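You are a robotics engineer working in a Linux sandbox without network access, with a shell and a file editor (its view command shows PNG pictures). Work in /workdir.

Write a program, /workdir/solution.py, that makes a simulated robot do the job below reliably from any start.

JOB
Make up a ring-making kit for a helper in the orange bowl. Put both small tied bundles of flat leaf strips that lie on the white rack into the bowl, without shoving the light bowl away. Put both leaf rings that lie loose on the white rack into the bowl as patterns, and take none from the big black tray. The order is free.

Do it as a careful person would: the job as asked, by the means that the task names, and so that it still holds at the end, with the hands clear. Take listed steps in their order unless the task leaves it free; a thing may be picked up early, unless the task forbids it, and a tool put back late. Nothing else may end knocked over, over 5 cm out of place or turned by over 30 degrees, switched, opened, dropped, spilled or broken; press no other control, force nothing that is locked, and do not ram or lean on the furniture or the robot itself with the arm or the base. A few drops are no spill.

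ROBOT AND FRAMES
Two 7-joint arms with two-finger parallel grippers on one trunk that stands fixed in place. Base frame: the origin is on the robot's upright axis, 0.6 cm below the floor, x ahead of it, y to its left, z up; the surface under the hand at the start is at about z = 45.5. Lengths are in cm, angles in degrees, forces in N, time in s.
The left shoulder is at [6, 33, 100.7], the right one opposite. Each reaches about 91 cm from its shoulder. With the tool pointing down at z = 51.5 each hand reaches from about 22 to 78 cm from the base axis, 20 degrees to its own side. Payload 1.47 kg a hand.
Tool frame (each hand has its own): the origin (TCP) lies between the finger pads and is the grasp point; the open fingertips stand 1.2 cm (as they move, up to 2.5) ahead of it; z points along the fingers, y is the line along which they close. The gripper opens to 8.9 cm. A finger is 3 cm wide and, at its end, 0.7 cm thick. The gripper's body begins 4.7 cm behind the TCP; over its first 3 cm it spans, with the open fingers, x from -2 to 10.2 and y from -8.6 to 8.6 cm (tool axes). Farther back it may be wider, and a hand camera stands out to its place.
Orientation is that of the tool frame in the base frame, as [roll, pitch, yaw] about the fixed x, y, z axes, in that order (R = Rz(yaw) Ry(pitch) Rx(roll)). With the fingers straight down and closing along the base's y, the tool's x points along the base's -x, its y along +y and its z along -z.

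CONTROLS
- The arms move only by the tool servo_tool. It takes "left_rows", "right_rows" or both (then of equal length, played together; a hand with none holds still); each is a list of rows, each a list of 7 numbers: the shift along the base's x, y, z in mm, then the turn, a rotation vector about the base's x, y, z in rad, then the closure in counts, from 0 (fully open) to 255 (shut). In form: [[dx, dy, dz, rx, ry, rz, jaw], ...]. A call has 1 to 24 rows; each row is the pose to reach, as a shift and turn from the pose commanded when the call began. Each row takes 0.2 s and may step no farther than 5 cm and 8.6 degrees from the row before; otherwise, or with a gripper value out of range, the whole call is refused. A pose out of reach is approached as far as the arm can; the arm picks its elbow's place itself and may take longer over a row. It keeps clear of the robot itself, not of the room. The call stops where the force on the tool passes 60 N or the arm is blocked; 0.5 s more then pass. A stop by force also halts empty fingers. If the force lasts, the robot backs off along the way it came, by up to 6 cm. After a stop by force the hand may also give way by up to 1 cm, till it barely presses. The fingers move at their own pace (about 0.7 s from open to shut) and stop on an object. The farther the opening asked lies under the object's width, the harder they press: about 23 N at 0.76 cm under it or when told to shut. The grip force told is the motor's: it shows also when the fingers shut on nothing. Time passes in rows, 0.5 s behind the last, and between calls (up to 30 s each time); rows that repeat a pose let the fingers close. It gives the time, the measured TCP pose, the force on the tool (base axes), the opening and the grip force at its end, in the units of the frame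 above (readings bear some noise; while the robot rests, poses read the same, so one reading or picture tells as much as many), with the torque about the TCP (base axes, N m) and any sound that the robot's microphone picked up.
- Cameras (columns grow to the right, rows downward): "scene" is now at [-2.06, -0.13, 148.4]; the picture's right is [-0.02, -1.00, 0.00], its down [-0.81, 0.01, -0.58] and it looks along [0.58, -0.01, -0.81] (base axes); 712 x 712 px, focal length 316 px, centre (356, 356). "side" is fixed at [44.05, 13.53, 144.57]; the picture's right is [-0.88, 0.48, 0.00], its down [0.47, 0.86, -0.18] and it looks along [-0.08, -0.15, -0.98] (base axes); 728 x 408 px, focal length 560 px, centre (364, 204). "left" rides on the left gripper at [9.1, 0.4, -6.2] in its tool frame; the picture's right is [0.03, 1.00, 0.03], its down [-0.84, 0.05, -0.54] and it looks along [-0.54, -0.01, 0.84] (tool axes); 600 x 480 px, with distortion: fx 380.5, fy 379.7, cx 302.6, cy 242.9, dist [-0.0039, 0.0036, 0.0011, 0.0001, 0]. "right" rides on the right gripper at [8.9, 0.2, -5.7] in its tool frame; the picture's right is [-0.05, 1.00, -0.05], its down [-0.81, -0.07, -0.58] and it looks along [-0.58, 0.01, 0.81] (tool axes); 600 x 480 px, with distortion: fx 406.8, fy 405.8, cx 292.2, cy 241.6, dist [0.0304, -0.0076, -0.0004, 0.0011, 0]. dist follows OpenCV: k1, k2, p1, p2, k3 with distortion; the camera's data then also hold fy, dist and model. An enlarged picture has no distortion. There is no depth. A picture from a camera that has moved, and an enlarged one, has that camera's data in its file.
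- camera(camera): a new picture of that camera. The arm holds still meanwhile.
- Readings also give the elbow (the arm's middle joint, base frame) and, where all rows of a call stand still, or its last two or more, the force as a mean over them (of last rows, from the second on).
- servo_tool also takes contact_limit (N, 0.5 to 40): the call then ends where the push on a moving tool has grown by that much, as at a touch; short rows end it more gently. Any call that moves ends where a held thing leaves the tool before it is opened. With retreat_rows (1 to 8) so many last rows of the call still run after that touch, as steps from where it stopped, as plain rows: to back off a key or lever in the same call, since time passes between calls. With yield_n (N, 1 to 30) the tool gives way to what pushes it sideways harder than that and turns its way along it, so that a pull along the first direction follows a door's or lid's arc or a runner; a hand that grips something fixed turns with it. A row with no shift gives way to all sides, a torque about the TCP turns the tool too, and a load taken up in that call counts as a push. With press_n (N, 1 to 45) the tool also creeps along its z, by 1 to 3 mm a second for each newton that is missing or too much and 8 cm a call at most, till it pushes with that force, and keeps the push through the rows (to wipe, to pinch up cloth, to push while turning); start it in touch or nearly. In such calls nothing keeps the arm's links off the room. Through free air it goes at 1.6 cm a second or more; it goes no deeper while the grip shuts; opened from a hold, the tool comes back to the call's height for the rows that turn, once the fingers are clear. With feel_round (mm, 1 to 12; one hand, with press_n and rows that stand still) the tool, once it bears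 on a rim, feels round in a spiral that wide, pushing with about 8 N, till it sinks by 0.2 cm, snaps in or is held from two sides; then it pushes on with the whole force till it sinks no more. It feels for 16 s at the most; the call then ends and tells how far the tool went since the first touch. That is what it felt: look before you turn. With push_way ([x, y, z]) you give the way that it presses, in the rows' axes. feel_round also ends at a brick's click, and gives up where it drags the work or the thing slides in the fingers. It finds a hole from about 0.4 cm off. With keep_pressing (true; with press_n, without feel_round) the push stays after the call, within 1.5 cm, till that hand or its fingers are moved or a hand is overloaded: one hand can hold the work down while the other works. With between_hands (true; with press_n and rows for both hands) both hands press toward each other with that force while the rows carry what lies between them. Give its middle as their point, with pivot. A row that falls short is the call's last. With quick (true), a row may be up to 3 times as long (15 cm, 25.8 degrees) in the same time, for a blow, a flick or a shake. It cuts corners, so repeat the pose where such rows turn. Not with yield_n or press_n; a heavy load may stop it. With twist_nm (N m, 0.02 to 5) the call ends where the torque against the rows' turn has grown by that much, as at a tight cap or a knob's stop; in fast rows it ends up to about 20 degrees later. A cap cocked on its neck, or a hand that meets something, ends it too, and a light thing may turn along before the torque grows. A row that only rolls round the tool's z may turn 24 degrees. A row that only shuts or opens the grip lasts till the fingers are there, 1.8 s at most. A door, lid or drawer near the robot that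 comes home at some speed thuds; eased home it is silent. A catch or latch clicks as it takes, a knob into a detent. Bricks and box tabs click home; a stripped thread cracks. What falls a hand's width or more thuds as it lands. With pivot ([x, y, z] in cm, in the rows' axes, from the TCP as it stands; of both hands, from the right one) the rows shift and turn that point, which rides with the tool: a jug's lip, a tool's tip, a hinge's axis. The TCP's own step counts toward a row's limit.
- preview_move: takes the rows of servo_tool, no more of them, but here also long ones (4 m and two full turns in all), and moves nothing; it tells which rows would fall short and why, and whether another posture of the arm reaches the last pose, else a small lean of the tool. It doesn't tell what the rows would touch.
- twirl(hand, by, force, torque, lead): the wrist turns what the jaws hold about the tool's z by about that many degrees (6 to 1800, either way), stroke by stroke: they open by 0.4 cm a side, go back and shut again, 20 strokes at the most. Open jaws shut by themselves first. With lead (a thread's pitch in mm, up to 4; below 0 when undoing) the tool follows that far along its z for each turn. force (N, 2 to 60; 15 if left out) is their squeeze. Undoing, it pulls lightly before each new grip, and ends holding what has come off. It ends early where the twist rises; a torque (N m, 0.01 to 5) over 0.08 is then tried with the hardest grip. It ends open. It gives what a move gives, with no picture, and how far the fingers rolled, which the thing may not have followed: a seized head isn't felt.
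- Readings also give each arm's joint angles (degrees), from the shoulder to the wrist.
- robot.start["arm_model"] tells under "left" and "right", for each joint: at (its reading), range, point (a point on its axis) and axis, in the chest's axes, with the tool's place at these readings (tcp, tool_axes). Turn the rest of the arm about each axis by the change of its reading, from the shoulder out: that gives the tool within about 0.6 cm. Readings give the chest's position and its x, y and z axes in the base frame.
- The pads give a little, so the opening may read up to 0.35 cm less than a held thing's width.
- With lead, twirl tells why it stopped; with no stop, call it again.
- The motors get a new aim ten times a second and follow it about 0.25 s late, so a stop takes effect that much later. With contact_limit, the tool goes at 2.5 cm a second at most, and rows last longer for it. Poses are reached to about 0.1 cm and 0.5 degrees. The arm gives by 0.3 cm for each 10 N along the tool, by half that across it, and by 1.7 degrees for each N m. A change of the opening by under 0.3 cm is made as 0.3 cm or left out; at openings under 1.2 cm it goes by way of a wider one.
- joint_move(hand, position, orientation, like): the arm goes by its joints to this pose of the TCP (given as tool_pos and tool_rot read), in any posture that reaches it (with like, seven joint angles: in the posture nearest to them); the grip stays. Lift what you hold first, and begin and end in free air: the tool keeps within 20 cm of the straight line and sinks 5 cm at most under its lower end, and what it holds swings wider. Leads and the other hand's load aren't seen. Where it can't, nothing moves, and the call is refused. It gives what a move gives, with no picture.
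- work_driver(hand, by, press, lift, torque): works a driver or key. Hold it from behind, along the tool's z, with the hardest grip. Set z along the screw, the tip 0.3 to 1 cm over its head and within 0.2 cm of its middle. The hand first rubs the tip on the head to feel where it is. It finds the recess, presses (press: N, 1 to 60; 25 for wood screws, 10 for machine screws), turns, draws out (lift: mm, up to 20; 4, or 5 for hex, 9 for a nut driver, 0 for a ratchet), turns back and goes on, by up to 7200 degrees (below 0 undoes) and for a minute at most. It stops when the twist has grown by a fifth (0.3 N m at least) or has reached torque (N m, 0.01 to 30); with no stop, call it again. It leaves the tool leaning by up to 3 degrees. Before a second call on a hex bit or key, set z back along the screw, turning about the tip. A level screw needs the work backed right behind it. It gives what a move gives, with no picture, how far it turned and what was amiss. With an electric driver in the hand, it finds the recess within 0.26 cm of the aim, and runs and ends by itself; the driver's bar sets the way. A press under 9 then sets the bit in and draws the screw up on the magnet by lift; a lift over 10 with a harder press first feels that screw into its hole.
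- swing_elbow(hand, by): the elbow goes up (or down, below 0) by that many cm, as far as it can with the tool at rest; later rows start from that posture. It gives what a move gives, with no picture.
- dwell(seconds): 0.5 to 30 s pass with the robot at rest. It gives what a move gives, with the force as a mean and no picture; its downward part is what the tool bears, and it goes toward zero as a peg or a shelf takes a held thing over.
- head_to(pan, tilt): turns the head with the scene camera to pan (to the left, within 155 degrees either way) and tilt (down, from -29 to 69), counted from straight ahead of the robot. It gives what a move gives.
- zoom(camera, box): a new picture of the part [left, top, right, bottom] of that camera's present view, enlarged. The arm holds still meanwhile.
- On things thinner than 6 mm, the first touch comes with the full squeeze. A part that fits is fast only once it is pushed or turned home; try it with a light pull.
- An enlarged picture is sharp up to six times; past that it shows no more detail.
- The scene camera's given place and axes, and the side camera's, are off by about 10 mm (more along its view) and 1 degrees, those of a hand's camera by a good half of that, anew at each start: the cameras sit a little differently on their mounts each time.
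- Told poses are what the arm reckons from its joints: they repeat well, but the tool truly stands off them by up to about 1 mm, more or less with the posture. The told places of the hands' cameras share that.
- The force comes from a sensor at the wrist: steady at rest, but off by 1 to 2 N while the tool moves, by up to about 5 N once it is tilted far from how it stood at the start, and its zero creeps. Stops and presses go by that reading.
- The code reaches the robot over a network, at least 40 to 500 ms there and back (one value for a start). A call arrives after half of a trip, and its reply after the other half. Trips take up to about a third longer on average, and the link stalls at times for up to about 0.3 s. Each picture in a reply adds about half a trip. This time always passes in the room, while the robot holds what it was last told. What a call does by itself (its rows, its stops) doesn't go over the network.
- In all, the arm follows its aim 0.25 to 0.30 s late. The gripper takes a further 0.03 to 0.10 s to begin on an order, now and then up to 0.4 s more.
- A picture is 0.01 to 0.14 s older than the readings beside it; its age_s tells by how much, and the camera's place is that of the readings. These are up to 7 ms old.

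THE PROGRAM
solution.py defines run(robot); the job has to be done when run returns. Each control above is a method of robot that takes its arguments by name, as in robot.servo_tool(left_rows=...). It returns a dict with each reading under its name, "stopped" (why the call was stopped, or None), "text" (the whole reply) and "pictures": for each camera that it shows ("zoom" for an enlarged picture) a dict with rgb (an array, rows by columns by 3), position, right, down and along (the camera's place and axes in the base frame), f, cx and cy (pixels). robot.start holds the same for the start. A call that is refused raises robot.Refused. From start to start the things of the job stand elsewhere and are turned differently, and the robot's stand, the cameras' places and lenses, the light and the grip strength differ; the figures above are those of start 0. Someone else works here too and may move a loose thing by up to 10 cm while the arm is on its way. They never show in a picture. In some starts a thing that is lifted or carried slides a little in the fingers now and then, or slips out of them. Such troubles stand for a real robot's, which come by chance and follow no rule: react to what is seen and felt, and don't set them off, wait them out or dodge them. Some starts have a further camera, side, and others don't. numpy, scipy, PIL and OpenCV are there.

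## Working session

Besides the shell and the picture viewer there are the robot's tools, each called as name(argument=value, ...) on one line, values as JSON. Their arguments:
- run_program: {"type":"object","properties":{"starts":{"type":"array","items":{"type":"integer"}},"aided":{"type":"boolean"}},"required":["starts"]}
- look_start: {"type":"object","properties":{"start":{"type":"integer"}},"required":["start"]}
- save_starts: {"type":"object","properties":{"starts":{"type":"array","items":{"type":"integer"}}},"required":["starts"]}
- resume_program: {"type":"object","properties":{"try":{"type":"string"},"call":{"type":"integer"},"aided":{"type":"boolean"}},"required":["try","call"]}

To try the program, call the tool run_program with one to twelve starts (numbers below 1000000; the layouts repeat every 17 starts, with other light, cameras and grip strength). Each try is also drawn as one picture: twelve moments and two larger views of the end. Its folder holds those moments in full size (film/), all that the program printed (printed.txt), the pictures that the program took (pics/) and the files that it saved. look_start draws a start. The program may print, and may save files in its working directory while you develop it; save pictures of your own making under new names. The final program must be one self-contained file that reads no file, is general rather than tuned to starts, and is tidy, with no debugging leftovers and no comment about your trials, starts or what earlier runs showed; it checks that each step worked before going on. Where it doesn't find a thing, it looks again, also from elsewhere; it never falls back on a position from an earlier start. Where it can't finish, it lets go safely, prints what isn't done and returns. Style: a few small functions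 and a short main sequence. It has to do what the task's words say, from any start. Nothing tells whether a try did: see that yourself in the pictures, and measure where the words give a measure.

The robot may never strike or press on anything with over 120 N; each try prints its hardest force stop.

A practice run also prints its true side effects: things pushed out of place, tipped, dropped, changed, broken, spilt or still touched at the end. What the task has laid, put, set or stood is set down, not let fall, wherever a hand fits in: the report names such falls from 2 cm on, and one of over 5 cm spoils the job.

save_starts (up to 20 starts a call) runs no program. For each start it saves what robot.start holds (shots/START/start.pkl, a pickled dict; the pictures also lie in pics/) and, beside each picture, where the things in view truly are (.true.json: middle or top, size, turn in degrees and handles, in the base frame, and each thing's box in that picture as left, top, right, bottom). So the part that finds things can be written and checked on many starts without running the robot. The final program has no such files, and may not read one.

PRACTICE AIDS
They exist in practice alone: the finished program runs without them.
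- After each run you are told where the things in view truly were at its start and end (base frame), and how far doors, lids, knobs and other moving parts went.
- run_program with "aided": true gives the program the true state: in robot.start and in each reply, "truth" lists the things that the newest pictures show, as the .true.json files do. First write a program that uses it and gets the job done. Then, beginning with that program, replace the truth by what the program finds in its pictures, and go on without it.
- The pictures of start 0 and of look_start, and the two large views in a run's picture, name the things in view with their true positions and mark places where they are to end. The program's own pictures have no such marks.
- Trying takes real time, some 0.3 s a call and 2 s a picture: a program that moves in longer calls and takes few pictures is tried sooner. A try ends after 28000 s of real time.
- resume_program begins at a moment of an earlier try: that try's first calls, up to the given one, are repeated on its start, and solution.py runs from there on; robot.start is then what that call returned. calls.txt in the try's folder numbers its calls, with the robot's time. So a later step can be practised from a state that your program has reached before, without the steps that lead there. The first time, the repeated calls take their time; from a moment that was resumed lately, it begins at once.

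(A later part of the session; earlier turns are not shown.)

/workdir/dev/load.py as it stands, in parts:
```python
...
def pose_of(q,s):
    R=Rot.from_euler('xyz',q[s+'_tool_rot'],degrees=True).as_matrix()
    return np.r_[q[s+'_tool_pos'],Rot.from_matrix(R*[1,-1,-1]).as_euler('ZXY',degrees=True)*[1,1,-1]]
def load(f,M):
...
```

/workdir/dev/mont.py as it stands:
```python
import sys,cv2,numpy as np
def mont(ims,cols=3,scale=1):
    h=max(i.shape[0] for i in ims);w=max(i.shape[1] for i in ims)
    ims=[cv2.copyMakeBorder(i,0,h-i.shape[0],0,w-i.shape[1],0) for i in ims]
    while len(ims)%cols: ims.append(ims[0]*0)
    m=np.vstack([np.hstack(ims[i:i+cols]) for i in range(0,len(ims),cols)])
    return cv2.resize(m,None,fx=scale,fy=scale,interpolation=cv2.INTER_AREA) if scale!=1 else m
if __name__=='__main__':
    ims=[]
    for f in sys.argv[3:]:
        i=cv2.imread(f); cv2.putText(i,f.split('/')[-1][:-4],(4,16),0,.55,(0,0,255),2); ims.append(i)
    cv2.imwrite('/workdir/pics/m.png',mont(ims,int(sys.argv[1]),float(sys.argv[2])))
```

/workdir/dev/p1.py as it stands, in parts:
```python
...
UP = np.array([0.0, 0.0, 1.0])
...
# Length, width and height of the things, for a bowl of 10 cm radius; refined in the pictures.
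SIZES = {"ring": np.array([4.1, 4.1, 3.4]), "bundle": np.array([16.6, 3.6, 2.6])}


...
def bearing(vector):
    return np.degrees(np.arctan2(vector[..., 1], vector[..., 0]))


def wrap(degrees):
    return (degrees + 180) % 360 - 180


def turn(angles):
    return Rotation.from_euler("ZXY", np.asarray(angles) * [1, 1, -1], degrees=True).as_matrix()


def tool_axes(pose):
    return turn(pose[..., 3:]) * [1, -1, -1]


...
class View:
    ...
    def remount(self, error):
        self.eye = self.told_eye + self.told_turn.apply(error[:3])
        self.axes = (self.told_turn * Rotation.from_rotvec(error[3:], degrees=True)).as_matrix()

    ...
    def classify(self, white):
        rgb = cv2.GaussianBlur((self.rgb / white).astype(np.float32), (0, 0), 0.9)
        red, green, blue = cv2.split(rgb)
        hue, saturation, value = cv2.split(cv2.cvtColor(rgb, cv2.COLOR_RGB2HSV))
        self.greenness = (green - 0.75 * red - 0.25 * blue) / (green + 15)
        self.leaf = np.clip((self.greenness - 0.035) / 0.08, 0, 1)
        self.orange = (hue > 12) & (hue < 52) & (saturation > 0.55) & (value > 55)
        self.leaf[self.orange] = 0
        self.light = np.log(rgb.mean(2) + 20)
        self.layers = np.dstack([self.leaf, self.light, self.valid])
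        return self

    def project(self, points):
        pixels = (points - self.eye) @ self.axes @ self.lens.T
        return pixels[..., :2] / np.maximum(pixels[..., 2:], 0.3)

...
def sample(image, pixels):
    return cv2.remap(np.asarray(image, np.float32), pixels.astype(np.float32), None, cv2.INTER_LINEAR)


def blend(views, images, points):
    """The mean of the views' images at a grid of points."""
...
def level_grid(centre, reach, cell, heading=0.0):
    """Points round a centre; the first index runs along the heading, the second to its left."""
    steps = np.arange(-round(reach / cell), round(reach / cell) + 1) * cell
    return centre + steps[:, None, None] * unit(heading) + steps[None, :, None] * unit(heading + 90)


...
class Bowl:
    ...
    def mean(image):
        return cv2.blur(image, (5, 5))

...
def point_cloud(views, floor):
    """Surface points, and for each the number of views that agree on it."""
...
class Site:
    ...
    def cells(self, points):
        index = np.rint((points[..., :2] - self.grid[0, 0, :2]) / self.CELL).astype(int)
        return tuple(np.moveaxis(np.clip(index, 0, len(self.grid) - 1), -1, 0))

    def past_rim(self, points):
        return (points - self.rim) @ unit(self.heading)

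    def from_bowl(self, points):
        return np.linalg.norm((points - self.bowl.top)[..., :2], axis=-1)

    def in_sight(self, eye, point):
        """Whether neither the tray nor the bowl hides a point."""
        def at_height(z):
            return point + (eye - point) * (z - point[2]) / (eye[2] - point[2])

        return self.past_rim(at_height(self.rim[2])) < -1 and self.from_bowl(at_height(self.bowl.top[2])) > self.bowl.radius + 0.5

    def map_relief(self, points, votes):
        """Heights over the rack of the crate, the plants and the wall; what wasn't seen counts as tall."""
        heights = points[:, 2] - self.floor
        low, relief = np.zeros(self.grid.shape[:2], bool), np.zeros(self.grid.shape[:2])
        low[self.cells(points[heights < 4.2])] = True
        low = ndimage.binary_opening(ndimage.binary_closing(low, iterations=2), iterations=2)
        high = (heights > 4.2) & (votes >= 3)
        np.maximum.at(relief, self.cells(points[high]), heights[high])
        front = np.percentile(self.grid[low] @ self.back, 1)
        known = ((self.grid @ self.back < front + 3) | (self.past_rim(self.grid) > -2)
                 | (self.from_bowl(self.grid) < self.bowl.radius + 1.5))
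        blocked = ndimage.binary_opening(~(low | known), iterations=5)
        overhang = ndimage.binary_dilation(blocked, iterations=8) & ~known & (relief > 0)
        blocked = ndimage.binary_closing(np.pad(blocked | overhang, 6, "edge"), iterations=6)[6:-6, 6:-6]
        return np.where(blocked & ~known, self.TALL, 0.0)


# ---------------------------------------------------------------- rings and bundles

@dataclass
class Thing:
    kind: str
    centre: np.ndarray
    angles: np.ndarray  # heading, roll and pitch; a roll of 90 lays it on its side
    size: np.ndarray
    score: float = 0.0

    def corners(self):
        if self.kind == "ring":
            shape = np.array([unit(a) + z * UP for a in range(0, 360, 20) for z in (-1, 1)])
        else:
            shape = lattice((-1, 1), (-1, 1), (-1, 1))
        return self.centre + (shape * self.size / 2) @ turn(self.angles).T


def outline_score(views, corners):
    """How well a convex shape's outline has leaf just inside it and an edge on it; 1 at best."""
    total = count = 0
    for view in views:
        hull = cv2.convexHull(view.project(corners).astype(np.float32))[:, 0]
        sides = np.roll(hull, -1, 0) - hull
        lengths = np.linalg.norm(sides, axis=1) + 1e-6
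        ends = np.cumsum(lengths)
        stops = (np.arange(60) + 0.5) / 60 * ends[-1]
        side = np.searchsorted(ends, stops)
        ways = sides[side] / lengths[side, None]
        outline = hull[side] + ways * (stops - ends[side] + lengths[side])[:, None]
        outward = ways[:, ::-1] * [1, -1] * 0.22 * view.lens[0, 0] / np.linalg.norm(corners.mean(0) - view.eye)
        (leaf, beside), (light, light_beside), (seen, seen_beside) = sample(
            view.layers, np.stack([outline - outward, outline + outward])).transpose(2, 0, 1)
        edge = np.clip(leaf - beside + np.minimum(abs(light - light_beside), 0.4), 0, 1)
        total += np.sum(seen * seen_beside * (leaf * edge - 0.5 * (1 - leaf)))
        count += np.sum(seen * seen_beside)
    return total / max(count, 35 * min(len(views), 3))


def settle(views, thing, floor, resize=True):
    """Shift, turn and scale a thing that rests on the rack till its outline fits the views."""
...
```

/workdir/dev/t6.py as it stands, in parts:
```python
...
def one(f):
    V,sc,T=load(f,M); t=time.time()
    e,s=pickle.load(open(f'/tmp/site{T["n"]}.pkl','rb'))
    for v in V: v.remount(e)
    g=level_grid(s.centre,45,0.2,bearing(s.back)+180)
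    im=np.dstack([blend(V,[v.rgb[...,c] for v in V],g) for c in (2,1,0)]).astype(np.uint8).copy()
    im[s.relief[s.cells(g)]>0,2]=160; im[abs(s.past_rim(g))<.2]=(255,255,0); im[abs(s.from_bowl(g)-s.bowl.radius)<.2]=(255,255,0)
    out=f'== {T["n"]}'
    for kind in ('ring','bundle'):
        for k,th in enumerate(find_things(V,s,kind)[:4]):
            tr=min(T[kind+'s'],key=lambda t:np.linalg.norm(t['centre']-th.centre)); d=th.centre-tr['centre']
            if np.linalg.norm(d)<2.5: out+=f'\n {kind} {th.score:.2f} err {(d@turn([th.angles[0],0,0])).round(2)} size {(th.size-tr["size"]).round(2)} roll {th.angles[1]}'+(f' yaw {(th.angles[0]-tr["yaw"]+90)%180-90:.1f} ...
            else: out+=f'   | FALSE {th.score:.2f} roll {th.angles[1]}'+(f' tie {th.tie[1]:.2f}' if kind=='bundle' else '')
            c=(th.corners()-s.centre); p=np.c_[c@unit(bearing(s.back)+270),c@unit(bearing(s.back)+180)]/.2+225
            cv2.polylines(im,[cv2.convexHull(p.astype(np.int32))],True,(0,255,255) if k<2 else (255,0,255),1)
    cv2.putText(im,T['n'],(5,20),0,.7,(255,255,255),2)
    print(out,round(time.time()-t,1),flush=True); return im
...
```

View /workdir/pics/m.png

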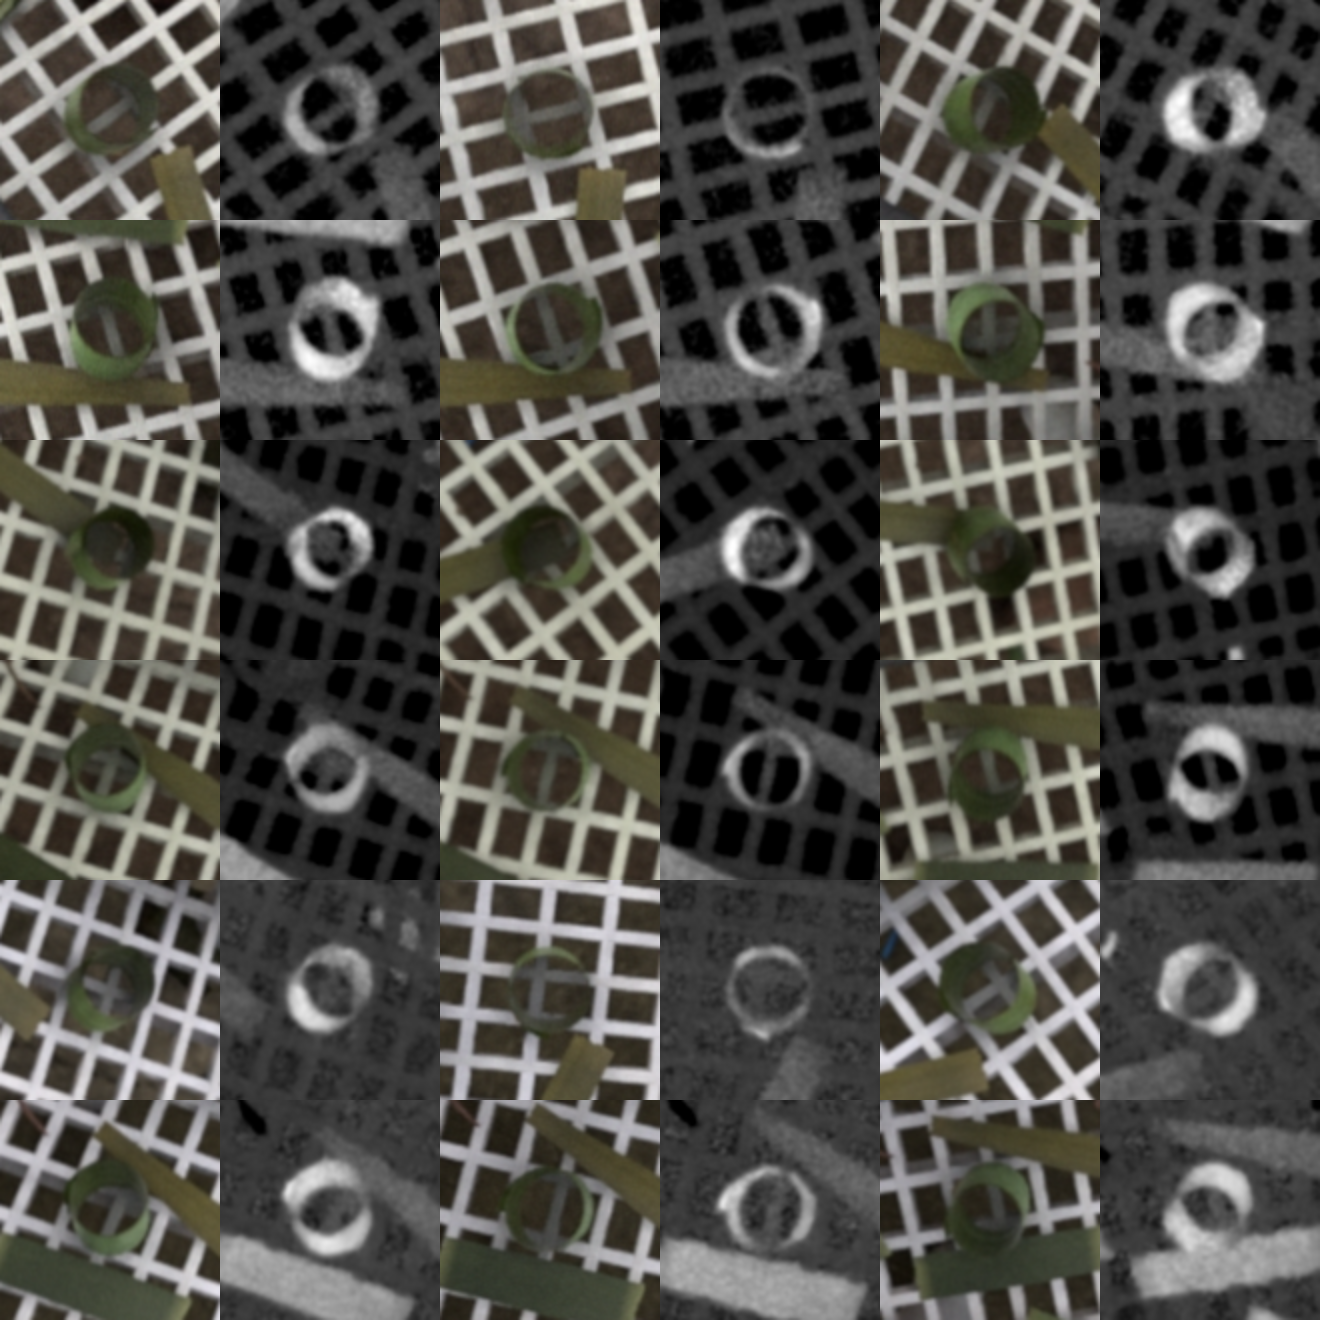

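```bash
cd /workdir/dev; cp p1.py p1_old.py; python3 - <<'E'
s=open('p1.py').read()
a=s.index('# ---------------------------------------------------------------- rings')
s=s[:a]+'''# ---------------------------------------------------------------- rings and bundles

@dataclass(eq=False)
class Thing:
    kind: str
    centre: np.ndarray
    angles: np.ndarray  # heading, roll and pitch; a roll of 90 lays it on its side
    size: np.ndarray
    score: float = 0.0

    def corners(self):
        return self.centre + (SHAPES[self.kind] * self.size / 2) @ turn(self.angles).T

    def distance(self, points):
        local = (points - self.centre) @ turn(self.angles)
        if self.kind == "ring":
            local[..., 0] = np.hypot(local[..., 0], local[..., 1])
        return np.max(abs(local) - self.size / 2, -1)

    def resting(self, site):
        corners = self.corners()
        return replace(self, centre=self.centre + UP * np.max(site.ground(corners) - corners[:, 2]))


def filled(outline, shape):
    return cv2.fillConvexPoly(np.zeros(shape, np.uint8), cv2.convexHull((16 * outline).astype(np.int32)), 1, shift=4)


def likeness(views, thing):
    """How well a thing's silhouette matches the green in the views; 1 at best."""
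    corners, total, weight = thing.corners(), 0, 0
    for view in views:
        pixels = view.project(corners)
        zoom = 9 * np.linalg.norm(thing.centre - view.eye) / view.lens[0, 0]
        shift = 10 - zoom * pixels.min(0)
        outline = zoom * pixels + shift
        green, seen = cv2.split(cv2.warpAffine(view.layers, np.c_[zoom * np.eye(2), shift],
                                               np.minimum(outline.max(0) + 11, 400).astype(int)))
        shape = filled(outline, green.shape)
        window = cv2.blur(shape.astype(np.float32), (17, 17)) > 0.03
        if thing.kind == "ring":
            shape -= cv2.erode(filled(outline[::2], green.shape) & filled(outline[1::2], green.shape), None)
        used = window & (seen > 0.99)
        if used.sum() > 200:
            spread = np.cov(cv2.GaussianBlur(shape.astype(np.float32), (0, 0), 1.1)[used], green[used])
            share = used.sum() / window.sum()
            total += share * spread[0, 1] / np.sqrt((spread[0, 0] + 1e-3) * (spread[1, 1] + 1e-4))
            weight += share
    return total / max(weight, 0.5 * min(len(views), 3))


def tie_offset(views, bundle, reach=3.0):
    """Where the string crosses a bundle's upper face, from its middle, and how clearly."""
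    axes = turn(bundle.angles)
    up = 1 + np.argmax(abs(axes[2, 1:]))
    top = bundle.centre + axes[:, up] * np.sign(axes[2, up]) * bundle.size[up] / 2
    along = np.arange(-reach - 1, reach + 1, 0.05)
    across = np.linspace(-0.25, 0.25, 9) * bundle.size[3 - up]
    face = blend(views, [v.greenness for v in views], top + along[:, None, None] * axes[:, 0] + across[:, None] * axes[:, 3 - up])
    dip = ndimage.grey_closing(face, (21, 1)) - face
    dip = ndimage.gaussian_filter1d(np.median(ndimage.maximum_filter(dip, (7, 1)), 1), 3)[20:-20]
    return along[20 + np.argmax(dip)] * axes[:, 0], dip.max()


def settle(views, site, thing):
    """Shift and turn a resting thing till it fits the views. A bundle is centred on its string."""
    def changed(step):
        return replace(thing, centre=thing.centre + [step[0], step[1], 0],
                       angles=thing.angles + [100 / thing.size[0] * step[2], 0, 0]).resting(site)

    fit = minimize(lambda step: -likeness(views, changed(step)), np.zeros(3), method="Nelder-Mead",
                   options={"initial_simplex": 0.6 * np.eye(4, 3) - 0.15, "xatol": 0.05, "fatol": 0.003, "maxfev": 80})
    fitted = replace(changed(fit.x), score=-fit.fun)
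    if thing.kind == "bundle":
        offset, clarity = tie_offset(views, fitted)
        fitted.tie = (np.linalg.norm(offset), clarity)
    return fitted


def rough_things(views, site, kind):
    """Likely places on the open rack and in the bowl, by matching a footprint to the green."""
    cell, size = 0.25, SIZES[kind] * site.bowl.radius / 10
    grid = level_grid(site.centre + 0.6 * size[2] * UP, 42, cell)
    grid[site.from_bowl(grid) < site.bowl.radius, 2] = Thing(kind, site.bowl.top, np.zeros(3), size).resting(site).centre[2]
    green = blend(views, [v.layers[..., 0] for v in views], grid) * (site.past_rim(grid) < 1)
    open_rack = (site.past_rim(grid) < 0) & (site.room[site.cells(grid)] > 0)
    patch = level_grid(np.zeros(3), size[0] / 2 + 2, cell)
    if kind == "ring":
        stances = [[(0, 0, 0)], [(heading, 90, 0) for heading in range(0, 180, 30)]]
    else:
        stances = [[(heading, roll, 0) for heading in range(0, 180, 6)] for roll in (0, 90)]
    for stance in np.array(stances[0], float), np.array(stances[1], float):
        scores = []
        for angles in stance:
            beyond = Thing(kind, np.zeros(3), angles, size * [1, 1, 1]).distance(patch)
            inside = (beyond < 0.2) & (beyond > (-0.5 if len(stance) == 1 else -9))
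            around = ~inside & (beyond < 1.5) & (abs(beyond) > 0.9)
            scores.append(cv2.filter2D(green, -1, inside / inside.sum() - around / around.sum()) * open_rack)
        best = np.max(scores, 0)
        tops = map(tuple, np.argwhere((best == ndimage.maximum_filter(best, 13)) & (best > 0.01)))
        for at in sorted(tops, key=lambda at: -best[at])[:14 if kind == "ring" else 4]:
            yield Thing(kind, grid[at], stance[np.argmax([score[at] for score in scores])], size, best[at]).resting(site)


def find_things(views, site):
    """The bundles and rings on the open rack and in the bowl, the surest of each kind first."""
    found = []
    for kind in ("bundle", "ring"):
        fitted = []
        for guess in rough_things(views, site, kind):
            clear = [v for v in views if site.in_sight(v, guess.centre)]
            if len(clear) >= 2 and all(other.distance(guess.centre) > 0.8 for other in found if other.score > 0.75 and other.tie[1] > 0.04):
                fitted.append(settle(clear, site, guess))
                fitted[-1].rough = guess.score, len(fitted), likeness(clear, guess), len(clear)
        for thing in sorted(fitted, key=lambda t: -t.score):
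            if all(other.distance(thing.centre) > 0.8 for other in found if other.kind == kind):
                found.append(thing)
    return found
'''
s=s.replace('''SIZES = {"ring": np.array([4.1, 4.1, 3.4]), "bundle": np.array([16.6, 3.6, 2.6])}
''','''SIZES = {"ring": np.array([4.0, 4.0, 3.3]), "bundle": np.array([16.6, 3.6, 2.6])}
SHAPES = {"ring": np.array([(np.cos(a), np.sin(a), z) for a in np.arange(18) * np.pi / 9 for z in (-1, 1)]),
          "bundle": np.array(list(itertools.product((-1, 1), repeat=3)))}
# The bowl's inside: radii as shares of the rim's radius, and heights as shares of the rim's height.
BOWL_PROFILE = (0.39, 0.53, 0.68, 0.74, 0.96), (0.115, 0.185, 0.28, 0.345, 1.0)
''')
s=s.replace('''        self.layers = np.dstack([self.leaf, self.light, self.valid])''','''        self.layers = np.dstack([np.clip(self.greenness, 0, 0.13), self.valid])''')
a=s.index('    def in_sight'); b=s.index('    def map_relief')
s=s[:a]+'''    def ground(self, points):
        """The height of the rack, or of the bowl's inside, under some points."""
        share = self.from_bowl(points) / self.bowl.radius
        return self.floor + (self.bowl.top[2] - self.floor) * np.interp(share, *BOWL_PROFILE) * (share.mean() < 1.05)

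    def in_sight(self, view, point):
        """Whether a point lies in a view with neither the tray nor the bowl's wall before it."""
        def at_height(z):
            return point + (view.eye - point) * (z - point[2]) / (view.eye[2] - point[2])

        inside = self.from_bowl(np.array([point, at_height(self.bowl.top[2])])) < self.bowl.radius
        return (sample(view.valid, view.project(point[None, None]))[0, 0] > 0.5
                and self.past_rim(at_height(self.rim[2])) < -1 and inside[0] == inside[1])

'''+s[b:]
open('p1.py','w').write(s)
t=open('t6.py').read()
t=t.replace("    g=level_grid(s.centre,45","    s.room=(s.relief==0)*1.\n    g=level_grid(s.centre,45")
t=t.replace("    for kind in ('ring','bundle'):","    F=find_things(V,s)\n    for kind in ('ring','bundle'):").replace("find_things(V,s,kind)[:4]","[t for t in F if t.kind==kind][:4]")
t=t.replace(" roll {th.angles[1]}'"," roll {th.angles[1]:.0f} {np.round(th.rough,2)}'")
open('t6.py','w').write(t)
E
OMP_NUM_THREADS=1 python3 t6.py
```

```text
== 1
 ring 0.83 err [ 0.01 -0.16 -0.37] size [-0.38 -0.18 -0.25] roll 0 [0.09 1.   0.82 3.  ]
 ring 0.80 err [ 0.02 -0.04 -0.37] size [-0.38 -0.18 -0.25] roll 0 [0.08 2.   0.78 7.  ]   | FALSE 0.51 roll 90 [0.06 7.   0.44 6.  ]   | FALSE 0.49 roll 90 [0.07 6.   0.39 2.  ]
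 bundle 0.92 err [-0.01  0.01 -0.11] size [-0.25 -0.16 -0.12] roll 0 [0.11 1.   0.86 7.  ] yaw 0.9 tie [0.1  0.09]
 bundle 0.86 err [-0.12 -0.03 -0.11] size [-0.25 -0.16 -0.12] roll 0 [ 0.1   2.    0.84 10.  ] yaw -0.2 tie [0.1  0.09]   | FALSE 0.50 roll 0 [0.06 3.   0.49 4.  ] tie 0.03   | FALSE 0.41 roll 0 [0.05 4.   0.36 3.  ] tie 0.01 1.8
== 0
 ring 0.83 err [ 0.14 -0.02 -0.24] size [-0.19  0.01 -0.09] roll 0 [0.09 1.   0.82 5.  ]
 ring 0.82 err [ 0.09 -0.01 -0.04] size [-0.19  0.01 -0.09] roll 0 [0.08 2.   0.8  9.  ]   | FALSE 0.53 roll 90 [0.07 5.   0.53 7.  ]   | FALSE 0.47 roll 90 [0.06 7.   0.45 2.  ]
 bundle 0.91 err [-0.04 -0.06 -0.09] size [-0.27 -0.19 -0.09] roll 0 [0.11 1.   0.87 7.  ] yaw 1.1 tie [0.05 0.11]
 bundle 0.87 err [-0.12 -0.02 -0.09] size [-0.27 -0.19 -0.09] roll 0 [0.1  2.   0.79 9.  ] yaw 0.9 tie [0.  0.1]   | FALSE 0.51 roll 0 [0.06 3.   0.47 5.  ] tie 0.03   | FALSE 0.46 roll 0 [0.06 4.   0.43 3.  ] tie 0.02 2.0
== 2
 ring 0.83 err [ 0.09 -0.03 -0.17] size [-0.17  0.03 -0.06] roll 0 [0.08 1.   0.76 5.  ]
 ring 0.76 err [ 0.1  -0.08 -0.07] size [-0.17  0.03 -0.06] roll 0 [0.06 2.   0.74 8.  ]   | FALSE 0.53 roll 90 [0.06 7.   0.48 4.  ]   | FALSE 0.52 roll 90 [0.06 8.   0.46 6.  ]
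 bundle 0.90 err [ 0.03 -0.03 -0.11] size [-0.29 -0.16 -0.15] roll 0 [0.11 1.   0.89 6.  ] yaw 0.7 tie [0.05 0.1 ]
 bundle 0.85 err [ 0.07  0.01 -0.11] size [-0.29 -0.16 -0.15] roll 0 [ 0.1   2.    0.84 10.  ] yaw -0.1 tie [0.   0.11]   | FALSE 0.56 roll 0 [0.07 3.   0.52 6.  ] tie 0.02   | FALSE 0.47 roll 0 [0.06 4.   0.46 3.  ] tie 0.01 1.8
== 3
 ring 0.81 err [ 0.05  0.06 -0.06] size [-0.16  0.04 -0.05] roll 0 [0.08 1.   0.78 7.  ]
 ring 0.75 err [ 0.01  0.03 -0.06] size [-0.16  0.04 -0.05] roll 0 [0.07 2.   0.72 7.  ]   | FALSE 0.49 roll 90 [0.06 7.   0.46 5.  ]   | FALSE 0.49 roll 90 [0.06 8.   0.43 3.  ]
 bundle 0.86 err [ 0.05  0.08 -0.  ] size [-0.25 -0.15 -0.14] roll 0 [ 0.1   1.    0.85 10.  ] yaw 0.9 tie [0.   0.09]
 bundle 0.80 err [-0.26 -0.06 -0.  ] size [-0.25 -0.15 -0.14] roll 0 [0.08 2.   0.75 8.  ] yaw -0.0 tie [0.1  0.09]   | FALSE 0.51 roll 0 [0.06 3.   0.5  3.  ] tie 0.02   | FALSE 0.43 roll 0 [0.04 4.   0.42 5.  ] tie 0.01 2.1
== 4
 ring 0.81 err [ 0.1  -0.09 -0.27] size [-0.12  0.08 -0.07] roll 0 [0.08 1.   0.77 6.  ]
 ring 0.77 err [ 0.14 -0.14 -0.17] size [-0.12  0.08 -0.07] roll 0 [0.08 2.   0.74 9.  ]   | FALSE 0.56 roll 90 [ 0.06 12.    0.51  5.  ]   | FALSE 0.54 roll 90 [ 0.09  7.    0.52 10.  ]
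 bundle 0.93 err [ 0.05 -0.01 -0.19] size [-0.24 -0.19 -0.11] roll 0 [0.12 1.   0.89 7.  ] yaw 0.1 tie [0.   0.08]
 bundle 0.87 err [ 0.07  0.01 -0.19] size [-0.24 -0.19 -0.11] roll 0 [ 0.1   2.    0.84 10.  ] yaw 0.7 tie [0.05 0.08]   | FALSE 0.70 roll 0 [0.09 3.   0.68 8.  ] tie 0.01   | FALSE 0.48 roll 0 [0.06 4.   0.47 3.  ] tie 0.01 1.9
== 5
 ring 0.82 err [ 0.08  0.05 -0.31] size [-0.18  0.02 -0.1 ] roll 0 [0.09 1.   0.81 7.  ]
 ring 0.76 err [-0.03  0.02 -0.21] size [-0.08  0.02 -0.1 ] roll 0 [0.07 2.   0.74 9.  ]   | FALSE 0.58 roll 90 [ 0.08 10.    0.54  6.  ]   | FALSE 0.56 roll 90 [ 0.09  7.    0.55 10.  ]
 bundle 0.92 err [ 0.02 -0.   -0.22] size [-0.2  -0.13 -0.11] roll 0 [0.11 1.   0.9  6.  ] yaw 0.7 tie [0.05 0.08]
 bundle 0.87 err [ 0.09 -0.02 -0.22] size [-0.2  -0.13 -0.11] roll 0 [ 0.1   2.    0.86 10.  ] yaw -0.4 tie [0.   0.08]   | FALSE 0.70 roll 0 [0.09 3.   0.7  9.  ] tie 0.01   | FALSE 0.46 roll 0 [0.06 4.   0.44 3.  ] tie 0.01 1.9
== 7
 ring 0.81 err [ 0.13  0.04 -0.23] size [-0.41 -0.11 -0.26] roll 0 [0.08 1.   0.79 6.  ]
 ring 0.80 err [ 0.    0.01 -0.13] size [-0.31 -0.21 -0.26] roll 0 [ 0.07  2.    0.77 10.  ]   | FALSE 0.47 roll 90 [0.06 5.   0.43 6.  ]   | FALSE 0.42 roll 90 [0.05 9.   0.4  4.  ]
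 bundle 0.89 err [-0.19 -0.   -0.05] size [-0.2  -0.18 -0.1 ] roll 0 [ 0.11  1.    0.86 10.  ] yaw 1.3 tie [0.   0.08]
 bundle 0.85 err [-0.08  0.   -0.05] size [-0.2  -0.18 -0.1 ] roll 0 [0.09 2.   0.84 8.  ] yaw 0.2 tie [0.1  0.08]   | FALSE 0.54 roll 0 [0.07 3.   0.49 5.  ] tie 0.01 1.8
== 8
 ring 0.79 err [ 0.06 -0.   -0.15] size [-0.08  0.02 -0.01] roll 0 [0.08 1.   0.78 9.  ]
 ring 0.68 err [ 0.07 -0.06 -0.15] size [-0.08  0.12 -0.01] roll 0 [0.06 2.   0.63 4.  ]   | FALSE 0.57 roll 90 [0.09 6.   0.55 8.  ]   | FALSE 0.48 roll 90 [ 0.05 13.    0.45  3.  ]
 bundle 0.91 err [-0.15 -0.06 -0.16] size [-0.16 -0.14 -0.14] roll 0 [0.12 1.   0.9  9.  ] yaw 0.4 tie [0.   0.12]
 bundle 0.85 err [-0.02  0.06 -0.16] size [-0.16 -0.14 -0.14] roll 0 [0.1  2.   0.81 7.  ] yaw 0.2 tie [0.05 0.12]   | FALSE 0.71 roll 0 [0.1 3.  0.7 6. ] tie 0.02 2.0
== 10
 ring 0.81 err [ 0.04  0.19 -0.31] size [-0.24 -0.14 -0.2 ] roll 0 [ 0.08  1.    0.78 10.  ]
 ring 0.75 err [ 0.03  0.23 -0.31] size [-0.34 -0.04 -0.2 ] roll 0 [0.08 2.   0.75 4.  ]   | FALSE 0.57 roll 90 [0.09 7.   0.55 9.  ]   | FALSE 0.55 roll 90 [0.09 8.   0.52 8.  ]
 bundle 0.90 err [ 0.05 -0.02 -0.14] size [-0.19 -0.21 -0.15] roll 0 [0.11 1.   0.87 9.  ] yaw 1.0 tie [0.05 0.1 ]
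 bundle 0.84 err [-0.07  0.03 -0.14] size [-0.19 -0.21 -0.15] roll 0 [ 0.1   2.    0.82 10.  ] yaw -0.1 tie [0.  0.1]   | FALSE 0.71 roll 0 [ 0.09  3.    0.69 10.  ] tie 0.02   | FALSE 0.52 roll 0 [0.06 4.   0.49 4.  ] tie 0.02 2.2
== 11
 ring 0.83 err [ 0.04  0.02 -0.35] size [-0.47 -0.27 -0.3 ] roll 0 [0.08 1.   0.81 5.  ]
 ring 0.78 err [ 0.05 -0.03 -0.25] size [-0.47 -0.27 -0.3 ] roll 0 [0.07 2.   0.78 8.  ]   | FALSE 0.57 roll 90 [0.08 7.   0.57 9.  ]   | FALSE 0.51 roll 90 [0.06 9.   0.46 3.  ]
 bundle 0.92 err [-0.01 -0.07 -0.17] size [-0.32 -0.23 -0.14] roll 0 [0.11 1.   0.91 5.  ] yaw 0.5 tie [0.1  0.08]
 bundle 0.84 err [ 0.08 -0.05 -0.17] size [-0.32 -0.23 -0.14] roll 0 [ 0.09  2.    0.79 10.  ] yaw 0.2 tie [0.05 0.08]   | FALSE 0.71 roll 0 [0.08 3.   0.67 9.  ] tie 0.01   | FALSE 0.58 roll 90 [0.06 8.   0.46 3.  ] tie 0.00 2.0
== 13
 ring 0.80 err [-0.06 -0.04 -0.33] size [-0.15  0.05 -0.06] roll 0 [0.08 1.   0.79 4.  ]
 ring 0.72 err [-0.12 -0.05 -0.33] size [-0.15  0.05 -0.06] roll 0 [0.07 2.   0.7  9.  ]   | FALSE 0.55 roll 90 [ 0.05 10.    0.45  3.  ]   | FALSE 0.48 roll 90 [0.07 5.   0.45 6.  ]
 bundle 0.91 err [-0.08  0.03 -0.29] size [-0.31 -0.26 -0.17] roll 0 [0.11 1.   0.86 7.  ] yaw 0.7 tie [0.05 0.11]
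 bundle 0.85 err [-0.15  0.02 -0.29] size [-0.31 -0.26 -0.17] roll 0 [ 0.1   2.    0.84 10.  ] yaw 0.6 tie [0.05 0.1 ]   | FALSE 0.53 roll 0 [0.06 3.   0.49 6.  ] tie 0.02   | FALSE 0.35 roll 0 [0.05 4.   0.34 3.  ] tie 0.04 2.0
== 15
 ring 0.77 err [ 0.06 -0.03 -0.3 ] size [-0.28 -0.08 -0.17] roll 0 [0.07 1.   0.72 9.  ]
 ring 0.69 err [ 0.1  -0.03 -0.3 ] size [-0.28 -0.08 -0.17] roll 0 [0.07 2.   0.68 6.  ]   | FALSE 0.51 roll 90 [0.06 6.   0.44 8.  ]   | FALSE 0.49 roll 90 [0.06 7.   0.42 2.  ]
 bundle 0.91 err [-0.04 -0.05 -0.14] size [-0.25 -0.18 -0.15] roll 0 [0.11 1.   0.87 7.  ] yaw 0.3 tie [0.05 0.09]
 bundle 0.83 err [-0.03  0.08 -0.14] size [-0.25 -0.18 -0.15] roll 0 [ 0.1   2.    0.83 10.  ] yaw -0.4 tie [0.1  0.09]   | FALSE 0.53 roll 0 [0.06 3.   0.51 6.  ] tie 0.02   | FALSE 0.44 roll 0 [0.06 4.   0.41 3.  ] tie 0.01 2.2
== 16
 ring 0.84 err [ 0.01 -0.11 -0.24] size [-0.44 -0.14 -0.3 ] roll 0 [0.09 1.   0.78 3.  ]
 ring 0.84 err [ 0.02 -0.18 -0.14] size [-0.34 -0.24 -0.3 ] roll 0 [0.07 2.   0.79 7.  ]   | FALSE 0.54 roll 90 [ 0.08  7.    0.51 10.  ]   | FALSE 0.51 roll 90 [0.09 6.   0.48 8.  ]
 bundle 0.92 err [-0.01  0.03 -0.07] size [-0.19 -0.22 -0.16] roll 0 [0.11 1.   0.88 7.  ] yaw 0.9 tie [0.1  0.11]
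 bundle 0.88 err [ 0.01 -0.05 -0.07] size [-0.19 -0.22 -0.16] roll 0 [ 0.1   2.    0.82 10.  ] yaw 0.3 tie [0.   0.11]   | FALSE 0.72 roll 0 [0.09 3.   0.7  8.  ] tie 0.01   | FALSE 0.38 roll 0 [0.05 4.   0.36 3.  ] tie 0.01 1.9
```

```bash
cd /workdir/dev; cat > t8.py <<'E'
import p1 as M; from p1 import *; from load import *
from mont import mont
ims=[]
for f in RUNS:
    n=f.split('start')[1].split('/')[0]
    if n not in ('3','0','8','10'): continue
    V,sc,T=load(f,M)
    e,s=pickle.load(open(f'/tmp/site{T["n"]}.pkl','rb'))
    for v in V: v.remount(e)
    P,votes=point_cloud(V,s.floor); P=P[votes>=3]
    H=np.histogram2d(-(P[:,2]-s.floor),s.past_rim(P),(np.arange(-16,2,.05),np.arange(-20,15,.05)))[0]
    im=cv2.cvtColor(np.clip(cv2.blur(H,(3,3))*200,0,255).astype(np.uint8),cv2.COLOR_GRAY2BGR)
    for x in range(0,700,100): im[:,x]=(0,0,128)
    for y in range(20,360,100): im[y]=(0,0,128)
    cv2.circle(im,(400,int(320-20*(s.rim[2]-s.floor))),4,(0,255,0))
    for t in T['all']:
        if t['name']=='leaf ring':
            c=np.array(t['centre']); cv2.circle(im,(int(400+20*s.past_rim(c)),int(320-20*(c[2]-s.floor))),40,(0,255,255))
    print(n,[(t['name'],t['centre'],t['size'],t['yaw'],t['foot_top_z']) for t in T['all'] if 'tray' in t['name']],s.rim,s.heading,sorted({t['name'] for t in T['all']}))
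    ims.append(im)
cv2.imwrite('../pics/m.png',mont(ims,2))
E
python3 t8.py
```

```text
0 [] [ 41.05074206 -10.43651293  53.68925476] 268.0 ['big strip bundle', 'cabbage seedling', 'fresh strip bundle', 'leaf ring', 'leaf strip', 'orange bowl', 'rib offcut']
3 [] [36.60856012 -8.19018295 51.35972595] 273.0 ['big strip bundle', 'cabbage seedling', 'fresh strip bundle', 'leaf ring', 'leaf strip', 'long-leaved seedling', 'orange bowl']
8 [] [41.67019871 -6.86898218 47.56108093] 275.0 ['cabbage seedling', 'fresh strip bundle', 'leaf ring', 'leaf strip', 'long-leaved seedling', 'orange bowl']
10 [] [69.33581505 31.48822785 51.64136505] 357.0 ['big strip bundle', 'cabbage seedling', 'fresh strip bundle', 'leaf ring', 'leaf strip', 'long-leaved seedling', 'orange bowl', 'rib offcut']
```

View /workdir/pics/m.png

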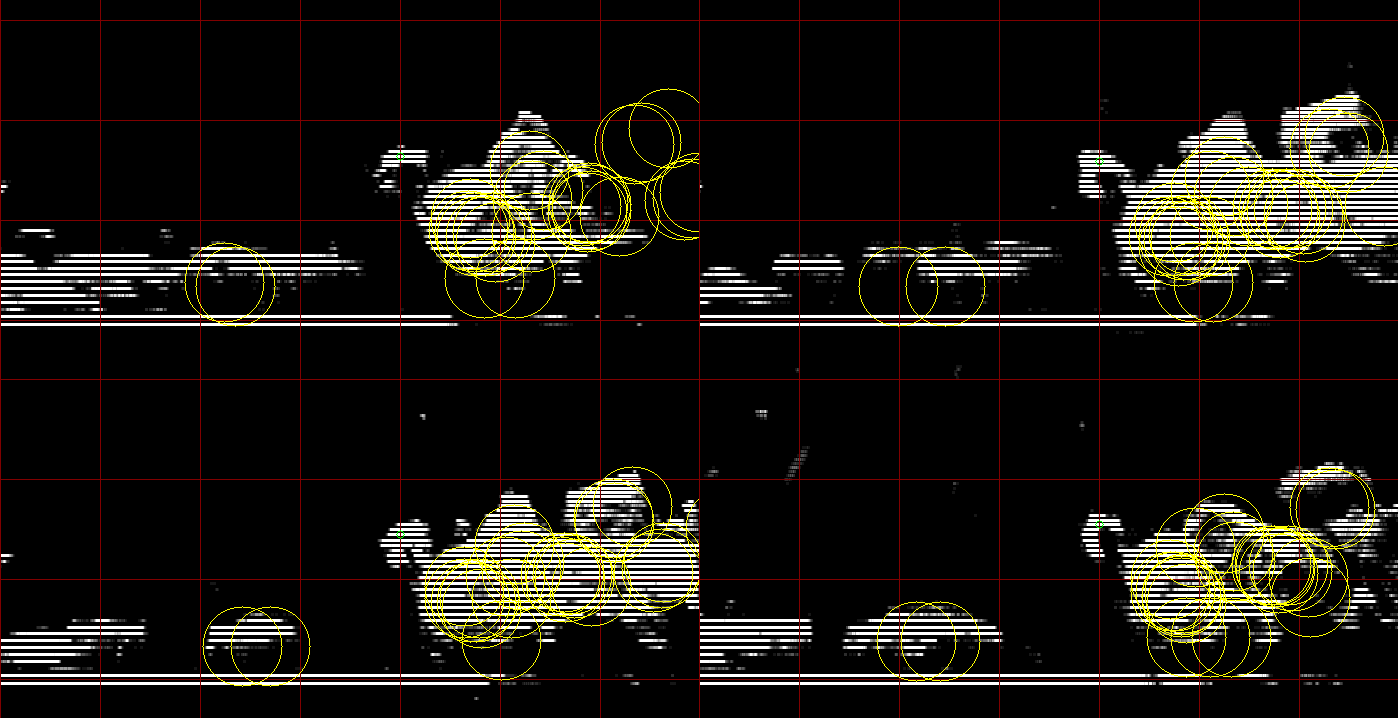

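```bash
cd /workdir/dev; cat > t9.py <<'E'
import p1 as M; from p1 import *; from load import *
np.set_printoptions(suppress=True,linewidth=200)
for f in RUNS:
    n=f.split('start')[1].split('/')[0]
    if n not in ('0','8','10'): continue
    o=pickle.load(open(f,'rb')); s=o['side']; sg=1 if s=='left' else -1
    if n=='0': print(o['start']['arm_model']['left'])
    for q in [o['start']]+[r['reading'] for r in o['views']]:
        p=pose_of(q,s); sh=np.array([6,33*sg,100.7]); a=tool_axes(p)[:,2]; span=p[:3]-24.7*a-sh
        ax=span@a; rad=np.linalg.norm(np.cross(span,a))-7.6; d=np.hypot(ax,rad)
        loc=span@tool_axes(p)
        print(n,p.round(0),q[s+'_joint angles'],'d',d.round(1),'ang',np.degrees(np.arctan2(rad,ax)).round(),'tw',(sg*wrap(bearing(p[:3]-sh)-p[3])).round(),(-sg*bearing(loc)).round(),q['clock'])
E
python3 t9.py
```

```text
{'at': [-45.32, 29.53, 57.01, 117.42, -32.39, 50.36, -149.99], 'range': [[-175.0, 175.0], [-116.0, 118.0], [-175.0, 175.0], [-3.0, 181.0], [-175.0, 175.0], [-95.0, 178.0], [-175.0, 175.0]], 'point': [[6.0, 33.0, 0.0], [6.0, 33.0, 0.0], [16.15, 43.27, 25.49], [21.03, 41.94, 24.08], [49.53, 30.24, 7.23], [49.53, 30.24, 7.23], [56.09, 26.43, -2.48]], 'axis': [[0.0, 0.0, -1.0], [-0.7111, 0.7031, 0.0], [-0.3465, -0.3505, -0.8701], [0.1259, 0.9018, -0.4134], [-0.6655, 0.3858, 0.639], [0.5005, 0.8658, -0.0015], [0.0018, 0.0007, 1.0]], 'slides': [False, False, False, False, False, False, False], 'tcp': [56.06, 26.42, -17.46], 'tool_axes': [[-1.0, 0.0004, 0.0018], [0.0004, 1.0, -0.0007], [-0.0018, -0.0007, -1.0]]}
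0 [ 57. -19.  82. 180.   0.  -0.] [-24.8, 31.0, 43.7, 111.8, -28.4, 48.4, -145.7] d 46.0 ang 97.0 tw 165.0 165.0 0.0
0 [  42.   16.   74. -176.    6.   32.] [39.7, 79.4, 24.6, 30.1, -4.7, 98.9, -131.1] d 64.8 ang 115.0 tw 130.0 132.0 8.4
0 [ 40.   7.  74. 149.  -1.  32.] [14.6, 42.2, 27.1, 106.1, 16.1, 47.6, -124.4] d 48.5 ang 97.0 tw 100.0 114.0 10.7
0 [ 40.  -6.  73. 103.  -4.  38.] [-18.4, 29.9, 46.6, 140.5, 64.2, 16.8, -143.8] d 31.1 ang 70.0 tw 64.0 96.0 13.3
0 [ 43. -16.  73. 122. -12.  46.] [-29.2, 34.7, 34.7, 130.8, 38.6, 43.3, -157.9] d 37.4 ang 96.0 tw 97.0 130.0 15.2
0 [ 56. -14.  73. 148. -12.  42.] [-12.8, 55.5, 27.4, 85.7, 12.7, 69.6, -150.5] d 55.4 ang 110.0 tw 126.0 143.0 17.0
0 [ 54.  -2.  73. 170.  -3.  35.] [9.0, 63.9, 26.0, 63.8, -1.0, 82.3, -143.3] d 60.8 ang 114.0 tw 137.0 144.0 19.0
0 [ 53.   8.  74. 145.   5.  34.] [17.5, 66.4, 24.7, 59.7, 6.3, 75.1, -114.2] d 61.6 ang 105.0 tw 104.0 111.0 21.0
0 [61.  5. 74. 88.  1. 23.] [19.9, 49.3, 13.1, 88.2, 19.8, 34.0, -75.9] d 54.5 ang 75.0 tw 54.0 64.0 23.8
0 [62. -5. 74. 74.  1. 32.] [0.9, 44.2, 23.8, 105.7, 36.8, 19.2, -91.7] d 48.0 ang 66.0 tw 48.0 66.0 25.4
0 [ 61. -15.  73.  79.   2.  47.] [-26.6, 50.3, 37.6, 108.7, 42.9, 28.1, -118.4] d 46.6 ang 73.0 tw 61.0 89.0 27.2
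8 [ 43.  23.  70. 180.   0.  -0.] [-17.0, 25.2, 26.1, 142.7, -37.4, 17.9, -137.0] d 31.8 ang 79.0 tw 165.0 165.0 0.0
8 [  41.   24.   68. -148.    5.   37.] [-9.0, 36.3, 11.0, 123.4, 21.4, 52.4, -165.8] d 41.4 ang 107.0 tw 133.0 150.0 7.2
8 [  39.   14.   69. -131.    2.   32.] [-1.9, 31.2, 19.0, 134.0, 36.2, 34.8, -149.8] d 36.1 ang 91.0 tw 102.0 124.0 9.0
8 [  40.    4.   69. -107.    1.   29.] [7.4, 33.4, 28.3, 133.7, 58.4, 14.5, -133.5] d 34.8 ang 68.0 tw 66.0 89.0 10.9
8 [  44.   -8.   70. -149.  -12.   23.] [33.1, 54.9, 10.4, 81.3, 11.2, 63.7, -112.2] d 56.7 ang 102.0 tw 101.0 106.0 14.1
8 [  50.   -9.   69. -160.  -14.   28.] [33.6, 82.4, 11.0, 30.1, 5.4, 93.9, -120.3] d 64.8 ang 110.0 tw 117.0 119.0 15.5
8 [  54.    1.   69. -172.   -3.   33.] [20.4, 72.2, 13.7, 51.7, 4.0, 85.7, -144.3] d 62.9 ang 112.0 tw 138.0 143.0 17.3
8 [  52.   15.   68. -125.    0.   39.] [-3.4, 47.4, 12.6, 103.9, 31.3, 54.0, -142.5] d 48.9 ang 98.0 tw 104.0 122.0 20.0
8 [ 59.  15.  68. -70.  -5.  43.] [-9.8, 47.5, 21.3, 110.6, 71.8, 27.3, -131.1] d 44.2 ang 63.0 tw 51.0 83.0 22.8
8 [ 62.   4.  68. -75.  -2.  35.] [9.7, 50.5, 15.3, 100.0, 58.1, 21.3, -109.9] d 49.1 ang 60.0 tw 48.0 70.0 24.4
8 [ 62.  -5.  70. -98.  -2.  21.] [28.8, 60.3, 0.2, 72.8, 28.8, 45.1, -89.2] d 58.6 ang 78.0 tw 64.0 74.0 26.4
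10 [  34.   42.   76. -180.    0.   -0.] [-49.8, -6.7, 35.4, 165.6, 11.2, 20.2, 154.8] d 21.3 ang 90.0 tw -163.0 -163.0 0.0
10 [  41.   39.   72. -126.    5.   31.] [-21.4, 24.7, 1.1, 131.0, 26.3, 51.3, -168.8] d 37.8 ang 108.0 tw 135.0 149.0 12.0
10 [ 50.  38.  72. -95.  -0.  31.] [-19.0, 30.7, 1.7, 121.5, 38.8, 47.6, -143.4] d 41.5 ang 96.0 tw 101.0 116.0 14.3
10 [ 59.  39.  72. -58.  -2.  29.] [-15.2, 34.3, 2.2, 116.3, 53.9, 33.6, -117.8] d 43.0 ang 77.0 tw 64.0 81.0 16.9
10 [ 70.  41.  73. -88. -14.  31.] [-16.6, 77.7, -0.5, 34.5, 27.0, 89.6, -106.1] d 64.5 ang 106.0 tw 95.0 99.0 20.0
10 [ 70.  41.  73. -88. -14.  31.] [-17.1, 86.5, -1.5, 18.5, 27.6, 96.8, -103.9] d 64.8 ang 106.0 tw 96.0 99.0 21.5
10 [  63.   50.   72. -121.   -3.   36.] [-25.9, 81.6, 5.6, 27.9, 12.7, 101.3, -144.4] d 64.8 ang 116.0 tw 138.0 141.0 24.1
10 [ 49.  51.  72. -82.   4.  38.] [-46.1, 36.5, 10.3, 115.5, 37.2, 51.6, -149.2] d 44.2 ang 98.0 tw 104.0 124.0 26.9
10 [ 47.  59.  71. -19.   2.  44.] [-59.5, 31.8, 16.3, 129.3, 92.6, 30.8, -154.1] d 34.8 ang 59.0 tw 52.0 90.0 30.9
10 [ 57.  61.  72. -19.  -1.  36.] [-44.2, 39.7, 12.0, 111.6, 70.8, 23.0, -120.0] d 43.8 ang 61.0 tw 47.0 71.0 33.0
10 [ 67.  61.  73. -39.  -8.  23.] [-30.2, 59.1, -2.3, 68.6, 32.6, 56.4, -88.2] d 59.5 ang 86.0 tw 64.0 73.0 35.0
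```

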